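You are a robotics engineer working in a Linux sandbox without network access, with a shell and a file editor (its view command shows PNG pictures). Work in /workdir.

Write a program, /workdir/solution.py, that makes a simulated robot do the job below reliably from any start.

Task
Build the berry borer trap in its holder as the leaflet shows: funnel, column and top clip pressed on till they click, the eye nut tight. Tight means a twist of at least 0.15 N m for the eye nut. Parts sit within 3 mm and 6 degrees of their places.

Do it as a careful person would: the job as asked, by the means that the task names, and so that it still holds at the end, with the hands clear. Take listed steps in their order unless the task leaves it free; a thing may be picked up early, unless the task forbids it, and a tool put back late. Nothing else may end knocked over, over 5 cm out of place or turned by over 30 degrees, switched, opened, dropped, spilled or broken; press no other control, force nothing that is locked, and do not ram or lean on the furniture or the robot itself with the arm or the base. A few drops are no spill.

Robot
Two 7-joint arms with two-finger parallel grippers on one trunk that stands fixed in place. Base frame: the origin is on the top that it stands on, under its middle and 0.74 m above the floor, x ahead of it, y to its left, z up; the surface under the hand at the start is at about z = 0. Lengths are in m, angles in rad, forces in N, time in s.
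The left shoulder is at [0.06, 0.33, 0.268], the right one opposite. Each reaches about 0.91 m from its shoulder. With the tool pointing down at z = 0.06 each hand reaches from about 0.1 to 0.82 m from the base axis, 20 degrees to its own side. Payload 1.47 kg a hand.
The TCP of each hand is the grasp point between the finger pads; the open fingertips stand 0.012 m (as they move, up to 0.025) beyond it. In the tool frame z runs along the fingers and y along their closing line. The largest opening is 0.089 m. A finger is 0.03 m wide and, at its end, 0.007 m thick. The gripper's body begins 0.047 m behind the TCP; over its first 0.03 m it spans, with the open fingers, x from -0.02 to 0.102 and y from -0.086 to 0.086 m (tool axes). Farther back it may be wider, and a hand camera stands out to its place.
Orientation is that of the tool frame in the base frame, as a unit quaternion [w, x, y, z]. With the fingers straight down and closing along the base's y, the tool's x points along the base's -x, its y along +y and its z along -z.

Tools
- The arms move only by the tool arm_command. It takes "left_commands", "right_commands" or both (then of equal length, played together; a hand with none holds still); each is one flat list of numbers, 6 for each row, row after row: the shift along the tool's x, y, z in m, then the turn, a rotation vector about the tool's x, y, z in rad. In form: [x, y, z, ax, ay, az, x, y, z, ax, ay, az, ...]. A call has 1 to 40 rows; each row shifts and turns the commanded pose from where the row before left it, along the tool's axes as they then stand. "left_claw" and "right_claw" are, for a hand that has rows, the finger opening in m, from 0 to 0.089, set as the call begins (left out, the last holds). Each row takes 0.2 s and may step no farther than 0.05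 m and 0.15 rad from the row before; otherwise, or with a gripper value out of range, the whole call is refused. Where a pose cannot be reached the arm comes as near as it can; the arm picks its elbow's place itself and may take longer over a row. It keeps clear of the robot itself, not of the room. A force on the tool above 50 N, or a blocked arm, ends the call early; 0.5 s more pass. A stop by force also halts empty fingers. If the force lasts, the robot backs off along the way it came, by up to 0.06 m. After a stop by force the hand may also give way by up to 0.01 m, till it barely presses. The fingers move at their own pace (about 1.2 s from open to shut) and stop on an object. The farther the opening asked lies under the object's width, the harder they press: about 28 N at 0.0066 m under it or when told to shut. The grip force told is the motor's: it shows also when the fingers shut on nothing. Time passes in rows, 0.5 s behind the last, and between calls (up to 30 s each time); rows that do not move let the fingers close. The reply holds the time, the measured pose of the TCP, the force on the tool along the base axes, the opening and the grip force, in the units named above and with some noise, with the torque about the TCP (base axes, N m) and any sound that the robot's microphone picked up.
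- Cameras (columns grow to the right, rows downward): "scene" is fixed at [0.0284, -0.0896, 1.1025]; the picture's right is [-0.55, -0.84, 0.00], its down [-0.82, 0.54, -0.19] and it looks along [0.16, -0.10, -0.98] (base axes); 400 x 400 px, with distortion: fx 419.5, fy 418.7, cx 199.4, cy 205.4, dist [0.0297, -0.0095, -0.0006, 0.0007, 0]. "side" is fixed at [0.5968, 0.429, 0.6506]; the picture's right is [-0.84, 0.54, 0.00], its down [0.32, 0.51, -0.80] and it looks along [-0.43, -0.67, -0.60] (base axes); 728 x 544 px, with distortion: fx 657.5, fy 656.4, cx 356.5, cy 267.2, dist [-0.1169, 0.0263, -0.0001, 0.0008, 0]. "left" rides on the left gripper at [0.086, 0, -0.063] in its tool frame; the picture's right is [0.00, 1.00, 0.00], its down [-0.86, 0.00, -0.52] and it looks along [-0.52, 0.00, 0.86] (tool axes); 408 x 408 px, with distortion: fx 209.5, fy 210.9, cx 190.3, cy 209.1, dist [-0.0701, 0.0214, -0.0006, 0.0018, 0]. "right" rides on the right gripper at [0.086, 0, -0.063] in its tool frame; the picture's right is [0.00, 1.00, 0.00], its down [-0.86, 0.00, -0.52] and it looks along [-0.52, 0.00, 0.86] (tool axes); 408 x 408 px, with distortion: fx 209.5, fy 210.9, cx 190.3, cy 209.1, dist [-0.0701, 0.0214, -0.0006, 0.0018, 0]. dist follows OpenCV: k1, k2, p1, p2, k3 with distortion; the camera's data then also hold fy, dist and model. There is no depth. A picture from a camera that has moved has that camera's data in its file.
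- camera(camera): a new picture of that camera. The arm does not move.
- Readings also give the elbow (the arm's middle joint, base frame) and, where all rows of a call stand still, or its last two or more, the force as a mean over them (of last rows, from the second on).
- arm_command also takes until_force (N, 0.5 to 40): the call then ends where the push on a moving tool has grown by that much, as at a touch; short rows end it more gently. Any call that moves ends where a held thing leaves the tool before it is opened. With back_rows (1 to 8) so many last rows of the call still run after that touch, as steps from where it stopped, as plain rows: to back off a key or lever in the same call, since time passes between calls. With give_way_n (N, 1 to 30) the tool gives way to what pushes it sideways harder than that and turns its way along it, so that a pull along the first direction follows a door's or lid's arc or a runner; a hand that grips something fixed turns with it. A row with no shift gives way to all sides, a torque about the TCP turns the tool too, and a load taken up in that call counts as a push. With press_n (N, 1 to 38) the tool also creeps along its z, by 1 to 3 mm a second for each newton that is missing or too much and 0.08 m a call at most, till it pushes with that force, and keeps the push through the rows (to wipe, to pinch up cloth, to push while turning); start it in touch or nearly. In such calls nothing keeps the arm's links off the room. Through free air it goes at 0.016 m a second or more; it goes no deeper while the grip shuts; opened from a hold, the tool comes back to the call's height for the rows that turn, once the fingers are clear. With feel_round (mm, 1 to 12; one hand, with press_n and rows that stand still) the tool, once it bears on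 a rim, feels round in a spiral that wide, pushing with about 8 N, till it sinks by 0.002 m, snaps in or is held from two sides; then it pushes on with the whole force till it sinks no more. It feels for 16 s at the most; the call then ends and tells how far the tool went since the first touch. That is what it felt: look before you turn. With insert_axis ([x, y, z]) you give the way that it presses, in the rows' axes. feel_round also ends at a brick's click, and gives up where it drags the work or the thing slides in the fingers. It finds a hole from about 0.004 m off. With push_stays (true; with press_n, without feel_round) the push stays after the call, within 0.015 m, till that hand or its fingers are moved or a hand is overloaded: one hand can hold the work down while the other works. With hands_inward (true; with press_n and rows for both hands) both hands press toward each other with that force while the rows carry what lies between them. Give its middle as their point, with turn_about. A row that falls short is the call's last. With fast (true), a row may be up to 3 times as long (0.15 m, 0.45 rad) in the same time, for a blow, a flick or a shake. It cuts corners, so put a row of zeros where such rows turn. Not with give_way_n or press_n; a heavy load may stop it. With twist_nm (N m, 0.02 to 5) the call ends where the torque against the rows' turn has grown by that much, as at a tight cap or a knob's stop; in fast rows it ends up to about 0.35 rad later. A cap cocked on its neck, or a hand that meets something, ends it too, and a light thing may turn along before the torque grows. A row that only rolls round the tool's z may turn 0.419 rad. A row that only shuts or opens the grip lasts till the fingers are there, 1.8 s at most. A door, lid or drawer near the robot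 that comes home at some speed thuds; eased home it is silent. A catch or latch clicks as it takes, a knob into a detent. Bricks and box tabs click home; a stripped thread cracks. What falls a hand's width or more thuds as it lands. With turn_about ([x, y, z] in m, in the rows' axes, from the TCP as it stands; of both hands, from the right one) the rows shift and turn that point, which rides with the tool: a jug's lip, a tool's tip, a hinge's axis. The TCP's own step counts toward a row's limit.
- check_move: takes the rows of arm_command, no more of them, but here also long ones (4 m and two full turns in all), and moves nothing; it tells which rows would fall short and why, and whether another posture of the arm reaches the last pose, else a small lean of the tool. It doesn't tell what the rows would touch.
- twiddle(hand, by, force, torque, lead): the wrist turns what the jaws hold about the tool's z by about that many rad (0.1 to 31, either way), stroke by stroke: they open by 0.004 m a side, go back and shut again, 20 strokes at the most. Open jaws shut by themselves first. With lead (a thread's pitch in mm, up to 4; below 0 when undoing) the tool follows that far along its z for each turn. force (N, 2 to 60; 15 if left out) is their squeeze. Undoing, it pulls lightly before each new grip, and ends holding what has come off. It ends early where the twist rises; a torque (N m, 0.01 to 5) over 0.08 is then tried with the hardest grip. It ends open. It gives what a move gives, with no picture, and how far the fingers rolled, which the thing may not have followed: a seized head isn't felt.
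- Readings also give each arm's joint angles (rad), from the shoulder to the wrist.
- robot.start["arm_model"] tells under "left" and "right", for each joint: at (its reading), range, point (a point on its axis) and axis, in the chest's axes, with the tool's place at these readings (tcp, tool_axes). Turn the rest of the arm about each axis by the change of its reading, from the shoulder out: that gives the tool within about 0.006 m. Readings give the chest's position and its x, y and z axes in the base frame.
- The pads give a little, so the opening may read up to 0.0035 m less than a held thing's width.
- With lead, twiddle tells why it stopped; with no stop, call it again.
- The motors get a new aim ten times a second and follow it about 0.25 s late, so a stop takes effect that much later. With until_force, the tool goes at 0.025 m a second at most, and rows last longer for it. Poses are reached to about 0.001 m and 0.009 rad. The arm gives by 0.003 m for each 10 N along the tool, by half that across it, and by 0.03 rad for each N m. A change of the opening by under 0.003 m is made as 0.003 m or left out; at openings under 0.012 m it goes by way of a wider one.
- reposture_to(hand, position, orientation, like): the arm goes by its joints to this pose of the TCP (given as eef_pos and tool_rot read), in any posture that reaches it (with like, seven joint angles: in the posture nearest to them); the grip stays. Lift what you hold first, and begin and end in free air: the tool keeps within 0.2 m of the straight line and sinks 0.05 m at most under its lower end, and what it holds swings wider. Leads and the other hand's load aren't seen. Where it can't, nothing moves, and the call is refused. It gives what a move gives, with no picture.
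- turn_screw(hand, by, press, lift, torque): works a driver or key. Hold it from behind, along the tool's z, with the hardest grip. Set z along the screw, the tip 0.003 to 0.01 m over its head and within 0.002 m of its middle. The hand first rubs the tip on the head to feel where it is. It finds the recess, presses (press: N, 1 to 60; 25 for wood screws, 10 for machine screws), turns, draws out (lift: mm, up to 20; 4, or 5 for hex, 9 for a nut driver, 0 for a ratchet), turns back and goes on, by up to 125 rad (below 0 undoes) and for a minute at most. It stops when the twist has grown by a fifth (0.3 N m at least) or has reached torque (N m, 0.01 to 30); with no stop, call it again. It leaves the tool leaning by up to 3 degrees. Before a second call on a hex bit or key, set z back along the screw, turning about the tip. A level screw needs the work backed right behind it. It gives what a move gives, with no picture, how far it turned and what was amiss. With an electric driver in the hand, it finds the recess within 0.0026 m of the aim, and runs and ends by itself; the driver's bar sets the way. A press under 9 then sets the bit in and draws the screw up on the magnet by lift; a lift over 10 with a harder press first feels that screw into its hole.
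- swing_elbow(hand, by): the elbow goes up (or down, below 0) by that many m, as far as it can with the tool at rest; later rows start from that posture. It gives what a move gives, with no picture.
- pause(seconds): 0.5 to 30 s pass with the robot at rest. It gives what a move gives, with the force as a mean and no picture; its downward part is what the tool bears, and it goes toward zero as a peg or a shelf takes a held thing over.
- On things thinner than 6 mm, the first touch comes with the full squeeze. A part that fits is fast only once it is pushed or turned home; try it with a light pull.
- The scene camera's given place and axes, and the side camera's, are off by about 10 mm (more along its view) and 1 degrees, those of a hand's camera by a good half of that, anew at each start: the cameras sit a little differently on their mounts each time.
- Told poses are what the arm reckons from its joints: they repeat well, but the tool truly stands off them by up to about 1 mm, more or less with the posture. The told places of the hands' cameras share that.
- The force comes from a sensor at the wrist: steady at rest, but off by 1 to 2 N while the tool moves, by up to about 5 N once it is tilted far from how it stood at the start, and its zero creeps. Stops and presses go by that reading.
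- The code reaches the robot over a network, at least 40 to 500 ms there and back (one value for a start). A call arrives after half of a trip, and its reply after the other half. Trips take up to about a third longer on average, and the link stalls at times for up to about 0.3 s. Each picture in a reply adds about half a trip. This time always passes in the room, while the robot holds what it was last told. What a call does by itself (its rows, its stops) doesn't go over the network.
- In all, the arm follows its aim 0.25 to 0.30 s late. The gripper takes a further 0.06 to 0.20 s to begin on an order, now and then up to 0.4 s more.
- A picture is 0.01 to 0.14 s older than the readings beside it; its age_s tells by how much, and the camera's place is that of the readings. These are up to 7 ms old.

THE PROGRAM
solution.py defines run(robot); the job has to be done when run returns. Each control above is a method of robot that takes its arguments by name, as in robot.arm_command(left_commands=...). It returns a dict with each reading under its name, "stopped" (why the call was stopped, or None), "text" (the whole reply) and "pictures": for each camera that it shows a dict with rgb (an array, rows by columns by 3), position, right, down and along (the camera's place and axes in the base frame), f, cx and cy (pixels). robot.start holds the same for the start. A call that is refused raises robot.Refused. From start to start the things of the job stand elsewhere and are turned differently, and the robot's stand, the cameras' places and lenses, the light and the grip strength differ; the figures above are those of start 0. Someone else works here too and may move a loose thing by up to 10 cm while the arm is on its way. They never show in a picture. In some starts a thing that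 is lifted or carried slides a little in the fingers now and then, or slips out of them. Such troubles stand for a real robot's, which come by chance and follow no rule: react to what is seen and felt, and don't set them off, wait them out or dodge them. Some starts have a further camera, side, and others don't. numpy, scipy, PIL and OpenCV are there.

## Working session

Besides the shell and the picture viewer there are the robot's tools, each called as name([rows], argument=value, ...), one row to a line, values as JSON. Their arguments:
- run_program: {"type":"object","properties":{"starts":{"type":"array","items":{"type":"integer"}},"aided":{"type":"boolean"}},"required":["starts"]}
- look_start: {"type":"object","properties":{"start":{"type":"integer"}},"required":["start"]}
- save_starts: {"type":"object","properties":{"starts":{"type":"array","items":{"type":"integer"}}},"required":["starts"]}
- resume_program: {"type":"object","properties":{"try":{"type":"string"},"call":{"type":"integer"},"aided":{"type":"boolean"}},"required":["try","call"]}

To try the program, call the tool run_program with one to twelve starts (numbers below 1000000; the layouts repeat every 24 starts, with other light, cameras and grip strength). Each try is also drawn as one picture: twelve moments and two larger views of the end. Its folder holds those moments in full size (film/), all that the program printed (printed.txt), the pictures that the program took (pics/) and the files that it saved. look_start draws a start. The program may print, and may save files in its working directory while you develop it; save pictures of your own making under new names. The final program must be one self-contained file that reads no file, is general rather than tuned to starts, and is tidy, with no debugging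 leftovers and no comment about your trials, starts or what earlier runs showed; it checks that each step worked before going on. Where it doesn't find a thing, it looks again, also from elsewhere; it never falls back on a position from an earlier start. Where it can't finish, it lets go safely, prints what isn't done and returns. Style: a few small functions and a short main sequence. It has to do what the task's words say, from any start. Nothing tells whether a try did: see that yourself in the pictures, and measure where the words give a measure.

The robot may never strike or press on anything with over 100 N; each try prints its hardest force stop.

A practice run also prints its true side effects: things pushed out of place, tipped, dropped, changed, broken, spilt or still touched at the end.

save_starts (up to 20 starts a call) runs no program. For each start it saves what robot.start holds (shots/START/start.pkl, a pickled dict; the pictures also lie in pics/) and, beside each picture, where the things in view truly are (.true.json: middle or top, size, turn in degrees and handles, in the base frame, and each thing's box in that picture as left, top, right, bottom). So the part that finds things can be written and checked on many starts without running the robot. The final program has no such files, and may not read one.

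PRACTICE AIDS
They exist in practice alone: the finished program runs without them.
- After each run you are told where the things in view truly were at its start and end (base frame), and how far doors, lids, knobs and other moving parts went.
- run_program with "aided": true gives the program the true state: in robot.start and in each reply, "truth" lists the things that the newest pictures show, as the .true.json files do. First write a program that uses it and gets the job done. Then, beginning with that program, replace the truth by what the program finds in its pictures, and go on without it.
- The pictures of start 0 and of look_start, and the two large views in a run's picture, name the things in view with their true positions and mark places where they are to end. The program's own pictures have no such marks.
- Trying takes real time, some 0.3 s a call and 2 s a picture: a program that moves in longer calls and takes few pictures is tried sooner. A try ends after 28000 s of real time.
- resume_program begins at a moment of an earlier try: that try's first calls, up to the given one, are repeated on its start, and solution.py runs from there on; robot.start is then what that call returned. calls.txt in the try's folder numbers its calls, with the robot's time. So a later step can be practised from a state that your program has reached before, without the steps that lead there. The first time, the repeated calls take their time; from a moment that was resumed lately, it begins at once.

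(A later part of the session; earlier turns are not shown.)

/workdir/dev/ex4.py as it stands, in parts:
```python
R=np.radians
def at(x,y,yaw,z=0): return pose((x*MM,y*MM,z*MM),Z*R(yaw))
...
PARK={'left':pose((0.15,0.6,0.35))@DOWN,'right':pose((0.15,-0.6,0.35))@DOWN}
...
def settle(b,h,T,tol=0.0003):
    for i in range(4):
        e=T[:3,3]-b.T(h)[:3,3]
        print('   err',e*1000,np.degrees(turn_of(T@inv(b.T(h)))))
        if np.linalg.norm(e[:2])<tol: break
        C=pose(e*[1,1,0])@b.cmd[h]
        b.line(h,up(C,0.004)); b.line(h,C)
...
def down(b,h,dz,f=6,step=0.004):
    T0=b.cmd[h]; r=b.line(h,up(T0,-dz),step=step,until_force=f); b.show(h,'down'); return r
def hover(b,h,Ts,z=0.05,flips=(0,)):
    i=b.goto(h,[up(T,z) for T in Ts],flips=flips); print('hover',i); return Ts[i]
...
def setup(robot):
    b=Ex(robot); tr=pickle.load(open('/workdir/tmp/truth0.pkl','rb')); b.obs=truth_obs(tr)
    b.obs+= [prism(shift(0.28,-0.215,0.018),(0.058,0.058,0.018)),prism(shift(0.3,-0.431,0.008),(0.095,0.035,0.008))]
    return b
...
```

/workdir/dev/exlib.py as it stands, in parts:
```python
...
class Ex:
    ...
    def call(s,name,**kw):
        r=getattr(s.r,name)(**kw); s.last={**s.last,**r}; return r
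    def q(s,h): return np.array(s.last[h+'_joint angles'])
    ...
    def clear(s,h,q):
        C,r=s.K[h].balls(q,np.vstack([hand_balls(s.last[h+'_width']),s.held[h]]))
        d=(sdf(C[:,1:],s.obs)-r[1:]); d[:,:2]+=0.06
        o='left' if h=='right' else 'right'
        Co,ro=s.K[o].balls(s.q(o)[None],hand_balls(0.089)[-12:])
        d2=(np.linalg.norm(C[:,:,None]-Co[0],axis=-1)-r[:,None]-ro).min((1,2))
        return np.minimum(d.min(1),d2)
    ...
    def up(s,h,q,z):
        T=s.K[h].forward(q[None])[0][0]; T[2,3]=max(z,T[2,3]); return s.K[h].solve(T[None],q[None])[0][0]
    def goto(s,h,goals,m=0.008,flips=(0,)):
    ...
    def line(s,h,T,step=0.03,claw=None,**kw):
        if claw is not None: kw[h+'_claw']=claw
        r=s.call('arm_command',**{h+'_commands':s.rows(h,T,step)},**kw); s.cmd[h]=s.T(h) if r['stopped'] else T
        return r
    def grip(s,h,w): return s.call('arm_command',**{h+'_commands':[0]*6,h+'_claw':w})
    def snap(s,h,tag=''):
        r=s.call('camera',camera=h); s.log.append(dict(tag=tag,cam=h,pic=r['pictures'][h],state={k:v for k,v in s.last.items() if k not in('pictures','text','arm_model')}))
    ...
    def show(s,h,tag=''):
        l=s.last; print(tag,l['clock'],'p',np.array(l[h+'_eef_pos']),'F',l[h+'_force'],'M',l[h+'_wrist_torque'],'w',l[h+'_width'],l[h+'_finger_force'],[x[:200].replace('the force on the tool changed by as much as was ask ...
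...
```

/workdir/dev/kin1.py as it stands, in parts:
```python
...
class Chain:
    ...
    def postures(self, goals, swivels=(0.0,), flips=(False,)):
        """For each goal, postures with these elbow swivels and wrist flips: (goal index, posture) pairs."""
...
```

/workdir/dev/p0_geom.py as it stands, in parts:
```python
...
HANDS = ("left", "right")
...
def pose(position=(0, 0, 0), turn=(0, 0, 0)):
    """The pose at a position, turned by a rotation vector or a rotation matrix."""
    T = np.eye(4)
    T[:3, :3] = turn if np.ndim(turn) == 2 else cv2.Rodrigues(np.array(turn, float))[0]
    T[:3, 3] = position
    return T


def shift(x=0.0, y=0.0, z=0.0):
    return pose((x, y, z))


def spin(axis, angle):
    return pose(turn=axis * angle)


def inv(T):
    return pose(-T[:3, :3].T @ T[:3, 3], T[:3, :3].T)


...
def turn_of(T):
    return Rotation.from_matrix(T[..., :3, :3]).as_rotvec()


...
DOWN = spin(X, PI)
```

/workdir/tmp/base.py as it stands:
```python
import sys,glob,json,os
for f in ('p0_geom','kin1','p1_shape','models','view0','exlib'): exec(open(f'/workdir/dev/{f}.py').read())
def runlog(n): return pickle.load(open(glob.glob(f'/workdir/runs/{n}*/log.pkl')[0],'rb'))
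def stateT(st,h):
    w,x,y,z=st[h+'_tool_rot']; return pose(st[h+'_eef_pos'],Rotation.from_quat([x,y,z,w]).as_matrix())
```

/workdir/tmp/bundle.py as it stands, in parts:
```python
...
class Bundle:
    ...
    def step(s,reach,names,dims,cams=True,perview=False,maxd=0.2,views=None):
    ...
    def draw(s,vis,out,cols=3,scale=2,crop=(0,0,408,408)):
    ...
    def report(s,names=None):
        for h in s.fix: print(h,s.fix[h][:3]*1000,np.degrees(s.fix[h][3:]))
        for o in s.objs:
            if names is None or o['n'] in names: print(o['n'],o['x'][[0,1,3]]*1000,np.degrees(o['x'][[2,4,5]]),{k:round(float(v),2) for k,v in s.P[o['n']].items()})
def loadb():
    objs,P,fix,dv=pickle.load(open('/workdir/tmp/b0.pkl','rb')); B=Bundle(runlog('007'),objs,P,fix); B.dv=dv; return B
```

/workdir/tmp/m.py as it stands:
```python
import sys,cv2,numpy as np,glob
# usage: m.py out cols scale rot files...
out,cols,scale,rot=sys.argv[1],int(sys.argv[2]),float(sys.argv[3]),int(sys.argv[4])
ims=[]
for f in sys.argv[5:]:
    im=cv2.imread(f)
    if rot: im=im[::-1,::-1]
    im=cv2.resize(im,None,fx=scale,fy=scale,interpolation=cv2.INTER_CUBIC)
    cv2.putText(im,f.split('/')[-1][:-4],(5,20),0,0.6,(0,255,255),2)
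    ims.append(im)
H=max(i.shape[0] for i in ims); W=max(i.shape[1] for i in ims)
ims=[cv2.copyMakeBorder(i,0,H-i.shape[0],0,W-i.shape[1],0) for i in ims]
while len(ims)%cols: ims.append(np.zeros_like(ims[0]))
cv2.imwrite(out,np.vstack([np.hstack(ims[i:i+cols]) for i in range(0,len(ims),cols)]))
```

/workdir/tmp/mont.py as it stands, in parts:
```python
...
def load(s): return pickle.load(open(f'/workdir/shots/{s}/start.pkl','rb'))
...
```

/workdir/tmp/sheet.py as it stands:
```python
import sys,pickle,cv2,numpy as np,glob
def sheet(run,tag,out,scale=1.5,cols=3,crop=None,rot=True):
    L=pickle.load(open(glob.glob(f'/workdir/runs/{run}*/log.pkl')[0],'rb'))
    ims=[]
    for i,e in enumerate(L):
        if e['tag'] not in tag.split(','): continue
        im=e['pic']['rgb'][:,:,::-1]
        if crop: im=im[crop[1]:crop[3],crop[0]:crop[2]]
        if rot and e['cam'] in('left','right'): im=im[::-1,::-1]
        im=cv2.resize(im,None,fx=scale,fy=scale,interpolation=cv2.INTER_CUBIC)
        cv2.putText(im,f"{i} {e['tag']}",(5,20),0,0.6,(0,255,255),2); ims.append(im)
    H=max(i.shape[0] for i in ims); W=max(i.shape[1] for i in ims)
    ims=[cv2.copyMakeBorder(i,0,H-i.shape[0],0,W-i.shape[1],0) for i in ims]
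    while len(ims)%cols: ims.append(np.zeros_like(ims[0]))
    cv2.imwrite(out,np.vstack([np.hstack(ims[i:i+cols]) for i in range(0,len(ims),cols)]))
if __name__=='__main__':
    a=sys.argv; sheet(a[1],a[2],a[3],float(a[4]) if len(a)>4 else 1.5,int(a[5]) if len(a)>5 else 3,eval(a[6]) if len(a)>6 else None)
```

run_program(starts=[0], aided=true)

```text
start 0: the program ran to its end; ended at 31 s after 25 calls; force stops 0; side effects: bt eye is still touched; picture: runs/013_start0/film.png
truly, at the start (base frame, m): catch jar middle [0.076, -0.177, 0.031], turned -82.0 degrees; lift strainer middle [0.363, -0.137, 0.039], turned -136.0 degrees; trap vane middle [0.261, -0.43, 0.04], turned -92.0 degrees; trap vane middle [0.297, -0.431, 0.04], turned -92.0 degrees; trap vane middle [0.333, -0.432, 0.04], turned -92.0 degrees; trap vane middle [0.369, -0.434, 0.04], turned -92.0 degrees; lure vial middle [0.215, -0.116, 0.026], turned -127.0 degrees; rain roof middle [0.27, -0.628, 0.016], turned 155.0 degrees; trap funnel middle [0.296, 0.083, 0.038], turned 99.0 degrees; slotted column middle [0.392, -0.321, 0.018], turned 104.0 degrees; top clip middle [0.189, -0.304, 0.029], turned -143.0 degrees; eye nut middle [0.247, -0.065, 0.008], turned 54.0 degrees; leaflet middle [0.579, -0.318, 0.133], turned -103.0 degrees
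truly, at the end (base frame, m): catch jar middle [0.076, -0.177, 0.031], turned -82.0 degrees; lift strainer middle [0.363, -0.137, 0.039], turned -136.0 degrees; trap vane middle [0.261, -0.43, 0.04], turned -92.0 degrees; trap vane middle [0.297, -0.431, 0.04], turned -92.0 degrees; trap vane middle [0.333, -0.432, 0.04], turned -92.0 degrees; trap vane middle [0.369, -0.434, 0.04], turned -92.0 degrees; lure vial middle [0.215, -0.116, 0.026], turned -127.0 degrees; rain roof middle [0.27, -0.628, 0.016], turned 155.0 degrees; trap funnel middle [0.296, 0.083, 0.038], turned 99.0 degrees; slotted column middle [0.392, -0.321, 0.018], turned 104.0 degrees; top clip middle [0.189, -0.304, 0.029], turned -143.0 degrees; eye nut middle [0.299, 0.0, 0.24], turned 0.0 degrees
0
[[ 0.5844  0.2775  0.7625  0.2331]
 [ 0.8115 -0.1999 -0.5491 -0.0543]
 [ 0.      0.9397 -0.342   0.0141]
 [ 0.      0.      0.      1.    ]]
[array([[-0.7625,  0.5844, -0.2775,  0.2383],
       [ 0.5491,  0.8115,  0.1999, -0.0581],
       [ 0.342 ,  0.    , -0.9397,  0.0288],
       [ 0.    ,  0.    ,  0.    ,  1.    ]]), array([[ 0.7625, -0.5844, -0.2775,  0.2383],
       [-0.5491, -0.8115,  0.1999, -0.0581],
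       [-0.342 , -0.    , -0.9397,  0.0288],
       [ 0.    ,  0.    ,  0.    ,  1.    ]])]
pick 0
at 9.1 p [ 0.238  -0.0576  0.0284] F [-0.5, -0.6, 0.4] M [0.07, -0.11, -0.04] w 0.0397 0.0 []
   err [ 0.305  -0.4933  0.3914]
grip 10.6 p [ 0.238  -0.0576  0.0289] F [-0.6, -0.4, 0.6] M [0.07, -0.13, -0.03] w 0.0216 26.2 []
lifted 12.4 p [ 0.2386 -0.0581  0.1793] F [-0.8, -0.9, -0.3] M [0.11, -0.13, -0.07] w 0.0216 26.1 []
present 0
[[ 1.      0.      0.001   0.3005]
 [-0.      1.     -0.0002  0.0004]
 [-0.001   0.0002  1.      0.2206]
 [ 0.      0.      0.      1.    ]]
0
every row is in reach
at 26.1 p [0.3006 0.0004 0.262 ] F [-0.1, -0.1, -0.3] M [0.0, -0.02, 0.02] w 0.02 0.0 []
err [-0.0821 -0.0258  0.6381]
grip 27.8 p [0.301  0.0001 0.2622] F [0.1, 0.9, 0.1] M [0.0, 0.02, -0.02] w 0.0061 27.6 []
grip 27.8 p [0.3005 0.0159 0.2209] F [2.5, -1.0, -1.7] M [-0.23, 0.0, -0.37] w 0.0216 25.8 []
let 29.4 p [ 0.301  -0.      0.2621] F [0.0, 0.1, 0.1] M [-0.01, 0.01, 0.01] w 0.0061 27.7 []
back 30.6 p [0.2998 0.0959 0.2208] F [2.6, 0.1, -1.6] M [-0.28, 0.0, -0.42] w 0.0397 0.1 []
```

```bash
cd /workdir && python3 tmp/sheet.py 013 'grip,lifted,present,at' tmp/a.png 0.95 4; tail -4 runs/013_start0/calls.txt
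```

```text
22 29.4 s arm_command
23 30.6 s arm_command
24 30.7 s camera
25 30.8 s camera
```

View /workdir/tmp/a.png

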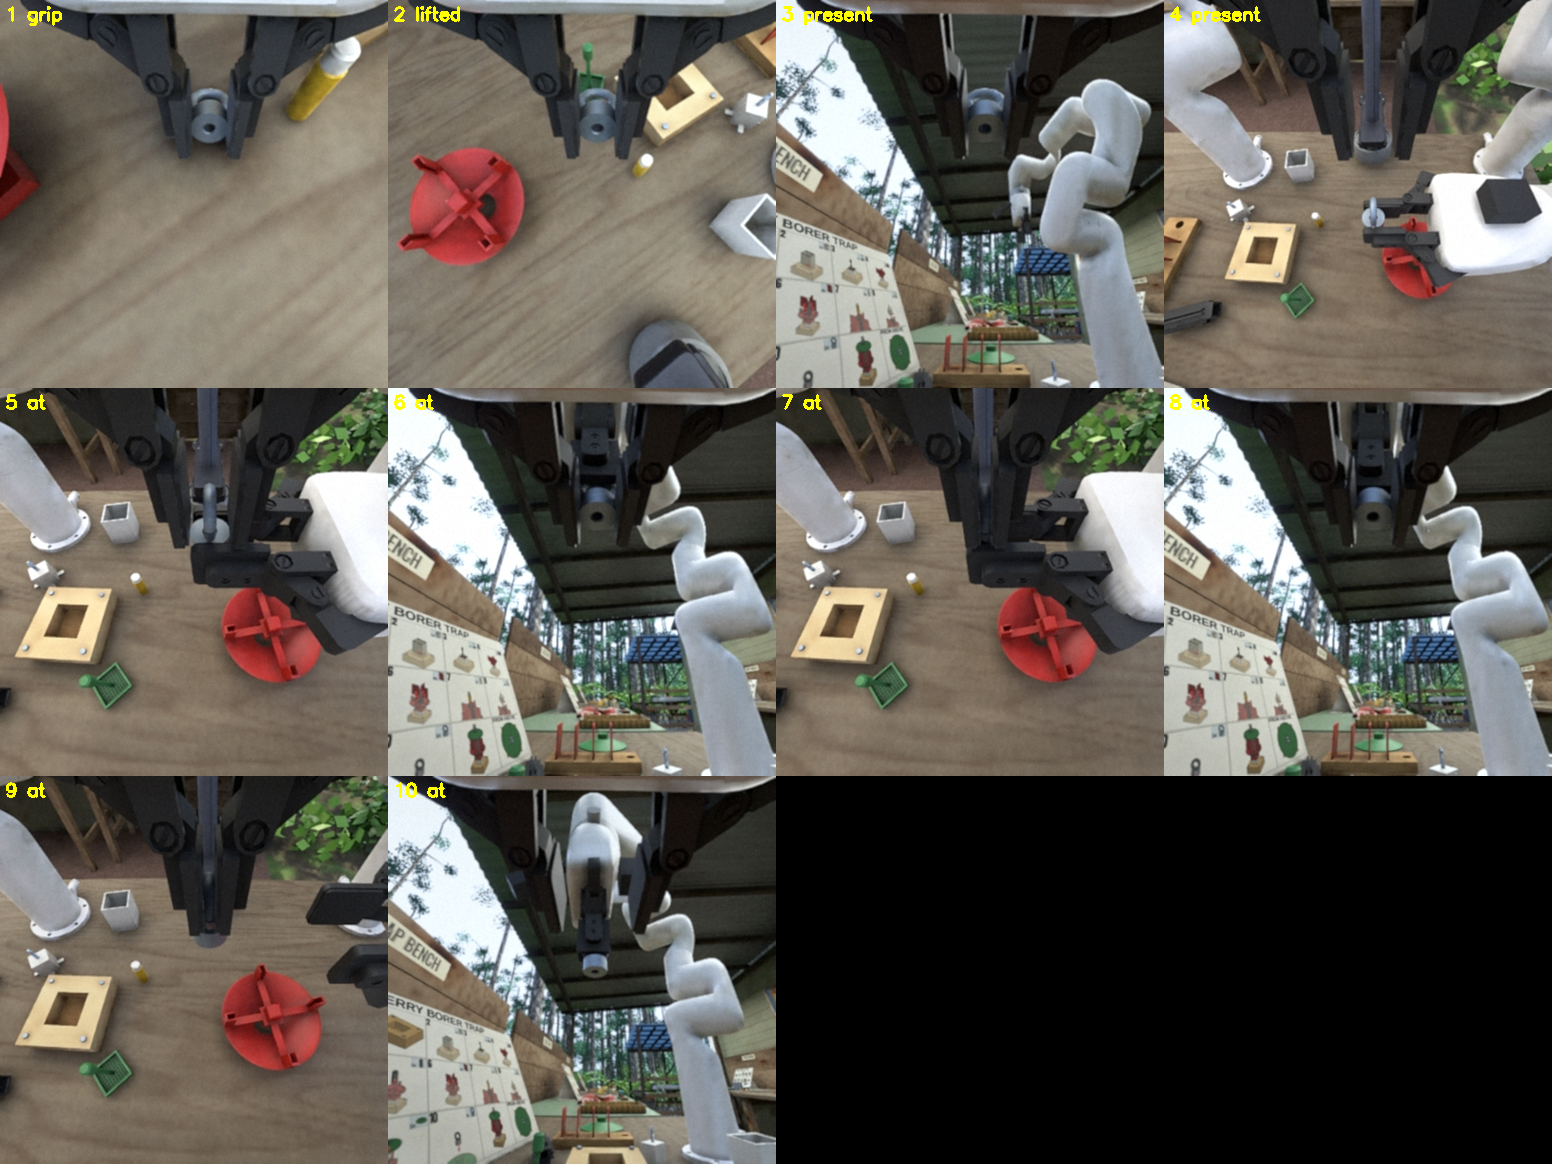

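```bash
cd /workdir && cat > dev/st4.py <<'E'
def main(b):
    b.line('left',shift(0,0.1,0.03)@b.cmd['left'])
    h='right'; b.obs=[o for o in b.obs if abs(o[0][1,3]+0.304)>0.003]
    G=shift(z=0.042)@DOWN
    C=at(188.77,-303.85,0,57)
    Ts=[C@spin(Z,a)@G for a in R([180,150,210,120,240,90,270,0])]
    T=hover(b,h,Ts,0.05); print(b.q(h))
    b.line(h,up(T,0.006)); settle(b,h,up(T,0.006)); b.snap(h,'hover')
    down(b,h,0.02,f=2,step=0.002); print('foot z',(b.T(h)@inv(G))[2,3]); b.snap(h,'press')
    b.call('arm_command',right_commands=[0]*60,press_n=6,feel_round=2); b.show(h,'feel'); print('foot z',(b.T(h)@inv(G))[2,3])
    for k in range(3):
        r=b.call('arm_command',right_commands=[0,0,0,0,0,0.2]*8,press_n=4,twist_nm=0.2); b.show(h,'turn'); print('foot z',(b.T(h)@inv(G))[2,3],b.q(h)[6]); b.snap(h,'press')
    r=b.call('twiddle',hand=h,by=12,lead=1.0,torque=0.2); b.show(h,'tw'); print(r['text']); b.snap(h,'press')
    b.cmd[h]=b.T(h); b.grip(h,0.04); b.line(h,up(b.cmd[h],0.06)); b.snap(h,'after')
E
cat dev/p0_geom.py dev/kin1.py dev/exlib.py dev/ex4.py dev/st4.py > solution.py
```

```text
(no output)
```

resume_program(try="013_start0", call=23, aided=true)

```text
start 0: the program crashed; ended at 32 s after 1 calls; force stops 0; side effects: bt eye is still touched; picture: runs/014_start0/film.png
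truly, at the start (base frame, m): catch jar middle [0.076, -0.177, 0.031], turned -82.0 degrees; lift strainer middle [0.363, -0.137, 0.039], turned -136.0 degrees; trap vane middle [0.261, -0.43, 0.04], turned -92.0 degrees; trap vane middle [0.297, -0.431, 0.04], turned -92.0 degrees; trap vane middle [0.333, -0.432, 0.04], turned -92.0 degrees; trap vane middle [0.369, -0.434, 0.04], turned -92.0 degrees; lure vial middle [0.215, -0.116, 0.026], turned -127.0 degrees; rain roof middle [0.27, -0.628, 0.016], turned 155.0 degrees; trap funnel middle [0.296, 0.083, 0.038], turned 99.0 degrees; slotted column middle [0.392, -0.321, 0.018], turned 104.0 degrees; top clip middle [0.189, -0.304, 0.029], turned -143.0 degrees; eye nut middle [0.247, -0.065, 0.008], turned 54.0 degrees; leaflet middle [0.579, -0.318, 0.133], turned -103.0 degrees
truly, at the end (base frame, m): catch jar middle [0.076, -0.177, 0.031], turned -82.0 degrees; lift strainer middle [0.363, -0.137, 0.039], turned -136.0 degrees; trap vane middle [0.261, -0.43, 0.04], turned -92.0 degrees; trap vane middle [0.297, -0.431, 0.04], turned -92.0 degrees; trap vane middle [0.333, -0.432, 0.04], turned -92.0 degrees; trap vane middle [0.369, -0.434, 0.04], turned -92.0 degrees; lure vial middle [0.215, -0.116, 0.026], turned -127.0 degrees; rain roof middle [0.27, -0.628, 0.016], turned 155.0 degrees; trap funnel middle [0.296, 0.083, 0.038], turned 99.0 degrees; slotted column middle [0.392, -0.321, 0.018], turned 104.0 degrees; top clip middle [0.189, -0.304, 0.029], turned -143.0 degrees; eye nut middle [0.299, 0.0, 0.24], turned 0.0 degrees
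hover None
Traceback (most recent call last):
  File "solution.py", line 266, in run
    try: main(b)
         ~~~~^^^
  File "solution.py", line 274, in main
    T=hover(b,h,Ts,0.05); print(b.q(h))
  File "solution.py", line 256, in hover
    i=b.goto(h,[up(T,z) for T in Ts],flips=flips); print('hover',i); return Ts[i]
                                                                            ~~^^^
TypeError: list indices must be integers or slices, not NoneType
```

```bash
cd /workdir && cat > tmp/t.py <<'E'
exec(open('/workdir/tmp/base.py').read()); exec(open('/workdir/dev/ex4.py').read())
class Rb:
    start=pickle.load(open('/workdir/shots/0/start.pkl','rb'))
b=setup(Rb()); b.obs=[o for o in b.obs if abs(o[0][1,3]+0.304)>0.003]
for h in HANDS:
    i,q=b.K[h].postures(PARK[h][None]); b.last[h+'_joint angles']=q[0]
for h in HANDS:
    b.last[h+'_width']=0.006
    C=at(188.77,-303.85,0,57);G=shift(z=0.042)@DOWN
    Gs=np.array([C@spin(Z,a)@G for a in R(np.arange(0,360,45))])
    i,q=b.K[h].postures(Gs,(0,-0.5,0.5),(0,1))
    c=b.clear(h,q) if len(q) else np.array([])
    print(h,[(int(a),round(float(x)*1000),round(qq[4],1),round(qq[6],1)) for a,x,qq in zip(i,c,q)])
E
python3 tmp/t.py | sed 's/np.float64//g'
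```

```text
left [(0, -39, (-0.0), (1.4)), (0, -24, (-0.4), (1.6)), (0, -55, (0.4), (1.2)), (1, -39, (-0.0), (2.2)), (1, -24, (-0.4), (2.4)), (1, -55, (0.4), (1.9)), (2, -39, (-0.0), (2.9)), (2, -55, (0.4), (2.7)), (3, -39, (-0.0), (-2.6)), (3, -24, (-0.4), (-2.3)), (3, -55, (0.4), (-2.8)), (4, -41, (-0.0), (-1.8)), (4, -41, (-0.4), (-1.6)), (4, -55, (0.4), (-2.0)), (5, -39, (-0.0), (-1.0)), (5, -24, (-0.4), (-0.8)), (5, -55, (0.4), (-1.2)), (6, -39, (-0.0), (-0.2)), (6, -24, (-0.4), (0.0)), (6, -55, (0.4), (-0.4)), (7, -39, (-0.0), (0.6)), (7, -24, (-0.4), (0.8)), (7, -55, (0.4), (0.4))]
right [(0, 0, (2.8), (-2.4)), (0, 0, (-2.8), (2.8)), (1, 8, (-2.8), (2.0)), (2, 9, (2.8), (2.3)), (2, 9, (-2.8), (1.2)), (3, 11, (2.8), (1.5)), (3, 11, (-2.8), (0.4)), (4, -41, (2.8), (0.8)), (4, -41, (-2.8), (-0.4)), (5, -12, (2.8), (-0.0)), (5, -12, (-2.8), (-1.1)), (6, 9, (2.8), (-0.8)), (6, 9, (-2.8), (-1.9)), (7, 11, (2.8), (-1.6)), (7, 11, (-2.8), (-2.7))]
```

```bash
cd /workdir && cat > dev/st5.py <<'E'
def main(b):
    b.goto('left',[PARK['left']@spin(Z,a) for a in (0,1,-1)])
    h='right'
    T0=pose((0.28,-0.215,0.2))@DOWN
    b.goto(h,[T0]); print(b.q(h))
    def err(tag): print(tag,np.round((b.T(h)[:3,3]-b.cmd[h][:3,3])*1000,1),np.round(np.degrees(turn_of(b.T(h)@inv(b.cmd[h]))),2),b.q(h))
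    err('rep')
    for k in range(5):
        b.line(h,up(T0,0.005)); b.line(h,T0); err('bob')
    for k in range(5):
        b.line(h,up(T0,0.005)); b.line(h,T0,step=0.002,until_force=5); err('slowbob')
    for k in range(10):
        T=shift(y=0.0003*k)@T0
        b.line(h,up(T,0.005)); b.line(h,T,step=0.002,until_force=5); err('y%d'%k)
    for k in range(10):
        T=shift(x=0.0003*k)@T0
        b.line(h,up(T,0.005)); b.line(h,T,step=0.002,until_force=5); err('x%d'%k)
    b.line(h,T0)
    for k in range(10):
        b.line(h,up(T0,-0.003*k-0.003),step=0.002,until_force=5); err('z%d'%k)
    for k in range(3):
        b.call('arm_command',right_commands=[0]*30); err('hold')
    for k in range(10):
        b.line(h,shift(y=0.0003)@b.cmd[h]); err('creep%d'%k)
    for k in range(4):
        b.line(h,shift(x=0.05,z=0.03)@b.cmd[h]); err('far%d'%k)
E
cat dev/p0_geom.py dev/kin1.py dev/exlib.py dev/ex4.py dev/st5.py > solution.py
```

```text
(no output)
```

run_program(starts=[0], aided=true)

```text
start 0: the program ran to its end; ended at 97 s after 90 calls; force stops 0; side effects: none; picture: runs/015_start0/film.png
truly, at the start (base frame, m): catch jar middle [0.076, -0.177, 0.031], turned -82.0 degrees; lift strainer middle [0.363, -0.137, 0.039], turned -136.0 degrees; trap vane middle [0.261, -0.43, 0.04], turned -92.0 degrees; trap vane middle [0.297, -0.431, 0.04], turned -92.0 degrees; trap vane middle [0.333, -0.432, 0.04], turned -92.0 degrees; trap vane middle [0.369, -0.434, 0.04], turned -92.0 degrees; lure vial middle [0.215, -0.116, 0.026], turned -127.0 degrees; rain roof middle [0.27, -0.628, 0.016], turned 155.0 degrees; trap funnel middle [0.296, 0.083, 0.038], turned 99.0 degrees; slotted column middle [0.392, -0.321, 0.018],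 turned 104.0 degrees; top clip middle [0.189, -0.304, 0.029], turned -143.0 degrees; eye nut middle [0.247, -0.065, 0.008], turned 54.0 degrees; leaflet middle [0.579, -0.318, 0.133], turned -103.0 degrees
truly, at the end (base frame, m): catch jar middle [0.076, -0.177, 0.031], turned -82.0 degrees; lift strainer middle [0.363, -0.137, 0.039], turned -136.0 degrees; trap vane middle [0.261, -0.43, 0.04], turned -92.0 degrees; trap vane middle [0.297, -0.431, 0.04], turned -92.0 degrees; trap vane middle [0.333, -0.432, 0.04], turned -92.0 degrees; trap vane middle [0.369, -0.434, 0.04], turned -92.0 degrees; lure vial middle [0.215, -0.116, 0.026], turned -127.0 degrees; rain roof middle [0.27, -0.628, 0.016], turned 155.0 degrees; trap funnel middle [0.296, 0.083, 0.038], turned 99.0 degrees; slotted column middle [0.392, -0.321, 0.018], turned 104.0 degrees; top clip middle [0.189, -0.304, 0.029], turned -143.0 degrees; eye nut middle [0.247, -0.065, 0.008], turned 54.0 degrees; leaflet middle [0.579, -0.318, 0.133], turned -103.0 degrees
.4 -1.9] [ 0.   -0.11 -0.23] [ 0.468 -0.798  0.01   2.787  0.009  1.148  0.475]
z1 [ 0.2 -0.3 -2.4] [ 0.11 -0.11 -0.23] [ 0.468 -0.794  0.012  2.796  0.009  1.138  0.476]
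z2 [ 0.  -0.5 -2.5] [ 0.11 -0.11 -0.23] [ 0.468 -0.791  0.012  2.803  0.009  1.126  0.475]
z3 [-0.2 -0.6 -3.2] [ 0.   -0.11 -0.23] [ 0.466 -0.787  0.012  2.812  0.01   1.115  0.475]
z4 [ 0.  -0.4 -2.4] [ 0.11 -0.11 -0.23] [ 0.466 -0.784  0.012  2.817  0.01   1.107  0.475]
z5 [ 0.3 -0.3 -2.4] [ 0.11 -0.11 -0.23] [ 0.466 -0.78   0.014  2.824  0.01   1.094  0.475]
z6 [ 0.2 -0.3 -2.7] [ 0.   -0.11 -0.23] [ 0.466 -0.775  0.014  2.831  0.01   1.082  0.475]
z7 [ 0.1 -0.4 -1.9] [ 0.11 -0.11 -0.23] [ 0.466 -0.771  0.014  2.836  0.01   1.075  0.475]
z8 [ 0.2 -0.4 -2.1] [ 0.   -0.11 -0.23] [ 0.466 -0.768  0.014  2.843  0.01   1.063  0.475]
z9 [ 0.2 -0.4 -2.7] [ 0.   -0.11 -0.23] [ 0.466 -0.763  0.014  2.85   0.01   1.051  0.475]
hold [ 0.3 -0.4 -2.5] [ 0.11 -0.11 -0.23] [ 0.466 -0.763  0.014  2.85   0.01   1.051  0.475]
hold [ 0.3 -0.4 -2.5] [ 0.11 -0.23 -0.23] [ 0.466 -0.763  0.014  2.85   0.01   1.051  0.475]
hold [ 0.3 -0.4 -2.5] [ 0.11 -0.23 -0.23] [ 0.466 -0.763  0.014  2.85   0.01   1.051  0.475]
creep0 [ 0.3 -0.7 -2.5] [ 0.11 -0.23 -0.23] [ 0.466 -0.763  0.014  2.85   0.01   1.051  0.475]
creep1 [-0.1  0.5 -2.6] [ 0.   -0.23 -0.23] [ 0.468 -0.761  0.017  2.85   0.014  1.051  0.478]
creep2 [-0.1  0.1 -2.6] [ 0.11 -0.23 -0.23] [ 0.468 -0.761  0.017  2.85   0.014  1.051  0.478]
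creep3 [-0.1 -0.2 -2.6] [ 0.11 -0.11 -0.23] [ 0.468 -0.761  0.017  2.85   0.014  1.051  0.478]
creep4 [-0.1 -0.5 -2.6] [ 0.11 -0.11 -0.23] [ 0.468 -0.761  0.017  2.85   0.014  1.051  0.478]
creep5 [ 0.4  0.2 -2.4] [ 0.   -0.11 -0.23] [ 0.469 -0.756  0.019  2.847  0.014  1.047  0.478]
creep6 [ 0.4 -0.1 -2.4] [ 0.11 -0.23 -0.23] [ 0.469 -0.757  0.019  2.848  0.014  1.047  0.478]
creep7 [-0.5  0.  -2.6] [ 0.11 -0.23 -0.23] [ 0.471 -0.759  0.021  2.848  0.016  1.049  0.482]
creep8 [-0.5 -0.3 -2.6] [ 0.11 -0.11 -0.23] [ 0.469 -0.759  0.021  2.848  0.016  1.049  0.482]
creep9 [ 0.1  0.4 -2.7] [ 0.11 -0.11 -0.23] [ 0.471 -0.754  0.023  2.847  0.017  1.047  0.482]
far0 [ 0.4 -0.3 -2.6] [ 0.11 -0.   -0.23] [ 0.433 -0.59  -0.021  2.662 -0.012  1.068  0.426]
far1 [ 0.1 -0.1 -2.9] [ 0.11 -0.   -0.23] [ 0.41  -0.438 -0.052  2.464 -0.024  1.114  0.377]
far2 [ 0.2 -0.5 -2.3] [ 0.11 -0.   -0.23] [ 0.394 -0.293 -0.079  2.255 -0.024  1.178  0.332]
far3 [ 0.2  0.3 -2.4] [ 0.11 -0.11 -0.23] [ 0.38  -0.143 -0.099  2.025 -0.014  1.258  0.29 ]
```

```bash
cd /workdir && head -34 runs/015_start0/printed.txt
```

```text
[ 0.476 -0.803  0.005  2.775  0.003  1.166  0.482]
rep [-0.3  0.  -0. ] [-0.   -0.23 -0.11] [ 0.476 -0.803  0.005  2.775  0.003  1.166  0.482]
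bob [-0.2  0.  -0.1] [ 0.   -0.11 -0.23] [ 0.475 -0.801  0.007  2.775  0.005  1.166  0.482]
bob [-0.3  0.1 -0.2] [ 0.   -0.11 -0.23] [ 0.475 -0.801  0.007  2.775  0.005  1.166  0.482]
bob [-0.2  0.3  0. ] [ 0.   -0.11 -0.23] [ 0.473 -0.801  0.009  2.775  0.005  1.166  0.48 ]
bob [-0.1 -0.1  0.1] [ 0.   -0.11 -0.23] [ 0.473 -0.803  0.009  2.775  0.007  1.166  0.48 ]
bob [-0.6 -0.1  0.1] [ 0.   -0.11 -0.23] [ 0.471 -0.803  0.01   2.775  0.007  1.168  0.48 ]
slowbob [-0.2  0.  -0.6] [ 0.   -0.11 -0.23] [ 0.471 -0.801  0.01   2.777  0.007  1.164  0.478]
slowbob [-0.5  0.  -0.7] [ 0.   -0.11 -0.23] [ 0.469 -0.803  0.01   2.777  0.009  1.164  0.478]
slowbob [-0.1  0.1 -0.4] [ 0.   -0.11 -0.23] [ 0.469 -0.801  0.012  2.775  0.009  1.164  0.478]
slowbob [-0.2  0.  -0.9] [ 0.   -0.11 -0.23] [ 0.468 -0.801  0.012  2.777  0.01   1.164  0.476]
slowbob [-0.3  0.1 -1.2] [ 0.   -0.11 -0.23] [ 0.468 -0.799  0.014  2.779  0.01   1.162  0.476]
y0 [-0.1  0.3 -0.8] [ 0.   -0.11 -0.23] [ 0.466 -0.799  0.014  2.777  0.01   1.162  0.476]
y1 [-0.1  0.  -1.1] [ 0.11 -0.11 -0.23] [ 0.466 -0.799  0.016  2.777  0.012  1.161  0.475]
y2 [-0.2 -0.5 -0.8] [ 0.   -0.11 -0.23] [ 0.464 -0.801  0.016  2.777  0.012  1.164  0.475]
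y3 [ 0.4 -0.2 -1.3] [ 0.11 -0.11 -0.23] [ 0.464 -0.798  0.017  2.777  0.014  1.161  0.476]
y4 [ 0.4 -0.2 -1.6] [ 0.   -0.11 -0.23] [ 0.464 -0.796  0.019  2.777  0.014  1.159  0.475]
y5 [-0.4  0.1 -0.9] [ 0.11 -0.11 -0.23] [ 0.464 -0.798  0.021  2.775  0.016  1.161  0.476]
y6 [-0.2  0.  -1.6] [ 0.   -0.11 -0.23] [ 0.464 -0.796  0.023  2.777  0.017  1.159  0.476]
y7 [-0.3 -0.3 -1.5] [ 0.   -0.11 -0.23] [ 0.463 -0.796  0.023  2.777  0.017  1.159  0.476]
y8 [ 0.1  0.3 -1.8] [ 0.   -0.11 -0.23] [ 0.463 -0.792  0.024  2.777  0.019  1.155  0.476]
y9 [ 0.3 -0.1 -1.9] [ 0.   -0.11 -0.23] [ 0.463 -0.792  0.026  2.775  0.019  1.155  0.476]
x0 [-0.2  0.  -1.6] [ 0.11 -0.11 -0.23] [ 0.457 -0.801  0.021  2.779  0.016  1.161  0.469]
x1 [-0.4 -0.1 -2.2] [ 0.   -0.11 -0.23] [ 0.476 -0.799  0.005  2.78   0.003  1.159  0.482]
x2 [-0.2  0.1 -2.4] [ 0.   -0.11 -0.23] [ 0.475 -0.798  0.007  2.779  0.005  1.157  0.48 ]
x3 [-0.5  0.1 -2. ] [ 0.   -0.11 -0.23] [ 0.473 -0.798  0.007  2.78   0.005  1.157  0.48 ]
x4 [ 0.1 -0.2 -2.3] [ 0.11 -0.11 -0.23] [ 0.471 -0.794  0.007  2.777  0.005  1.155  0.478]
x5 [ 0.4  0.1 -2.1] [ 0.11 -0.11 -0.23] [ 0.471 -0.792  0.007  2.777  0.005  1.155  0.478]
x6 [-0.1  0.  -2.9] [ 0.   -0.11 -0.23] [ 0.469 -0.791  0.009  2.777  0.007  1.152  0.476]
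x7 [-0.5  0.2 -2.6] [ 0.   -0.11 -0.23] [ 0.469 -0.791  0.009  2.777  0.007  1.154  0.476]
x8 [-0.6  0.5 -2.4] [ 0.   -0.11 -0.23] [ 0.468 -0.791  0.01   2.777  0.007  1.154  0.476]
x9 [ 0.2  0.  -3.1] [ 0.   -0.11 -0.23] [ 0.466 -0.785  0.009  2.775  0.007  1.15   0.473]
z0 [ 0.3 -0.4 -1.9] [ 0.   -0.11 -0.23] [ 0.468 -0.798  0.01   2.787  0.009  1.148  0.475]
z1 [ 0.2 -0.3 -2.4] [ 0.11 -0.11 -0.23] [ 0.468 -0.794  0.012  2.796  0.009  1.138  0.476]
```

```bash
cd /workdir
cat > tmp/t.py <<'E'
exec(open('/workdir/tmp/bundle.py').read())
B=loadb()
B.P['rack']['x0']=-106
for r in (5,4,3,2,2): print(B.step(r,['holder','rack'],{'holder':['F'],'rack':['x0','x1']},cams=False,maxd=0.3))
B.report(['holder','rack'])
B.draw([0,2,18,20,22,19],'tmp/a.png',3,1.4)
E
python3 tmp/t.py
```

```text
0.16493392519298447
0.1618388868833343
0.15666138900349263
0.15242772336907223
0.1526289948800516
left [ 2.2094 -1.4279 -3.7433] [ 0.2277 -0.349  -0.1869]
right [ 0.9742  3.0682 15.4561] [-0.2833  0.6115  0.5944]
holder [ 280.294  -215.4294    0.    ] [-2.2016  0.      0.    ] {'W': 110.14, 'w': 51.68, 'H': 33.13, 'F': 7.19}
rack [ 313.1571 -432.039     0.    ] [-92.3041   0.       0.    ] {'x0': -105.76, 'x1': 74.33, 'W': 70.07, 'H': 19.78}
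```

View /workdir/tmp/a.png

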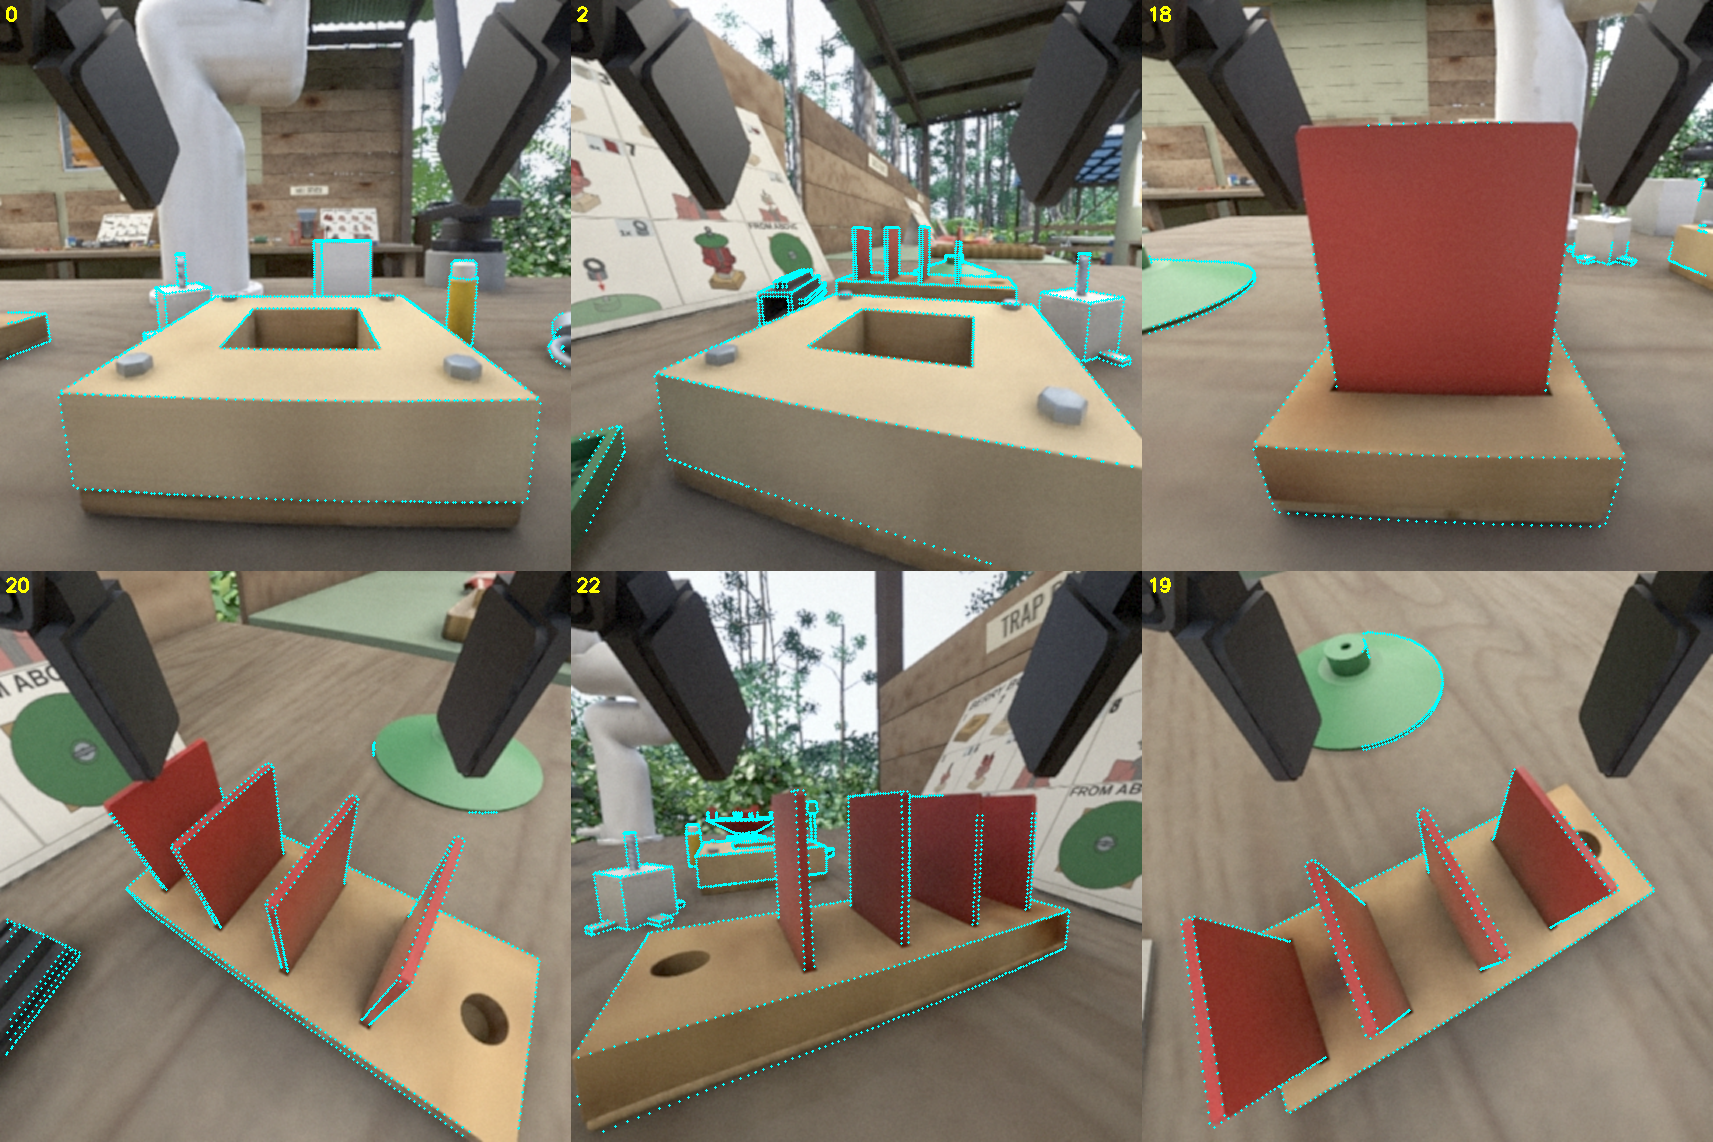

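```bash
cd /workdir && cat > tmp/t.py <<'E'
import json,glob,collections,numpy as np
S=collections.defaultdict(set)
for f in glob.glob('shots/*/pics/*.true.json'):
    for t in json.load(open(f))['things']:
        S[t['name']].add((tuple(t['size']),t['tilt'],tuple(t['foot_top_z'])))
for k,v in S.items(): print(k,v)
E
python3 tmp/t.py; python3 tmp/m.py tmp/a.png 2 1.1 0 shots/{1,2,5,7}/pics/000_side.png
```

```text
catch jar {((0.05, 0.05, 0.062), 0, (0.0, 0.062))}
lift strainer {((0.042, 0.042, 0.078), 0, (0.0, 0.078))}
trap vane {((0.049, 0.003, 0.072), 0, (0.004, 0.076))}
lure vial {((0.016, 0.016, 0.052), 0, (0.0, 0.052))}
rain roof {((0.136, 0.136, 0.031), 0, (0.0, 0.031))}
trap funnel {((0.134, 0.134, 0.076), 0, (0.0, 0.076))}
slotted column {((0.036, 0.036, 0.085), 90, (0.0, 0.036))}
top clip {((0.056, 0.056, 0.057), 0, (0.0, 0.057))}
eye nut {((0.03, 0.022, 0.038), 110, (-0.009, 0.025))}
leaflet {((0.42, 0.193, 0.265), 0, (0.0, 0.265))}
basket {((0.24, 0.31, 0.035), 0, (0.0, 0.035))}
```

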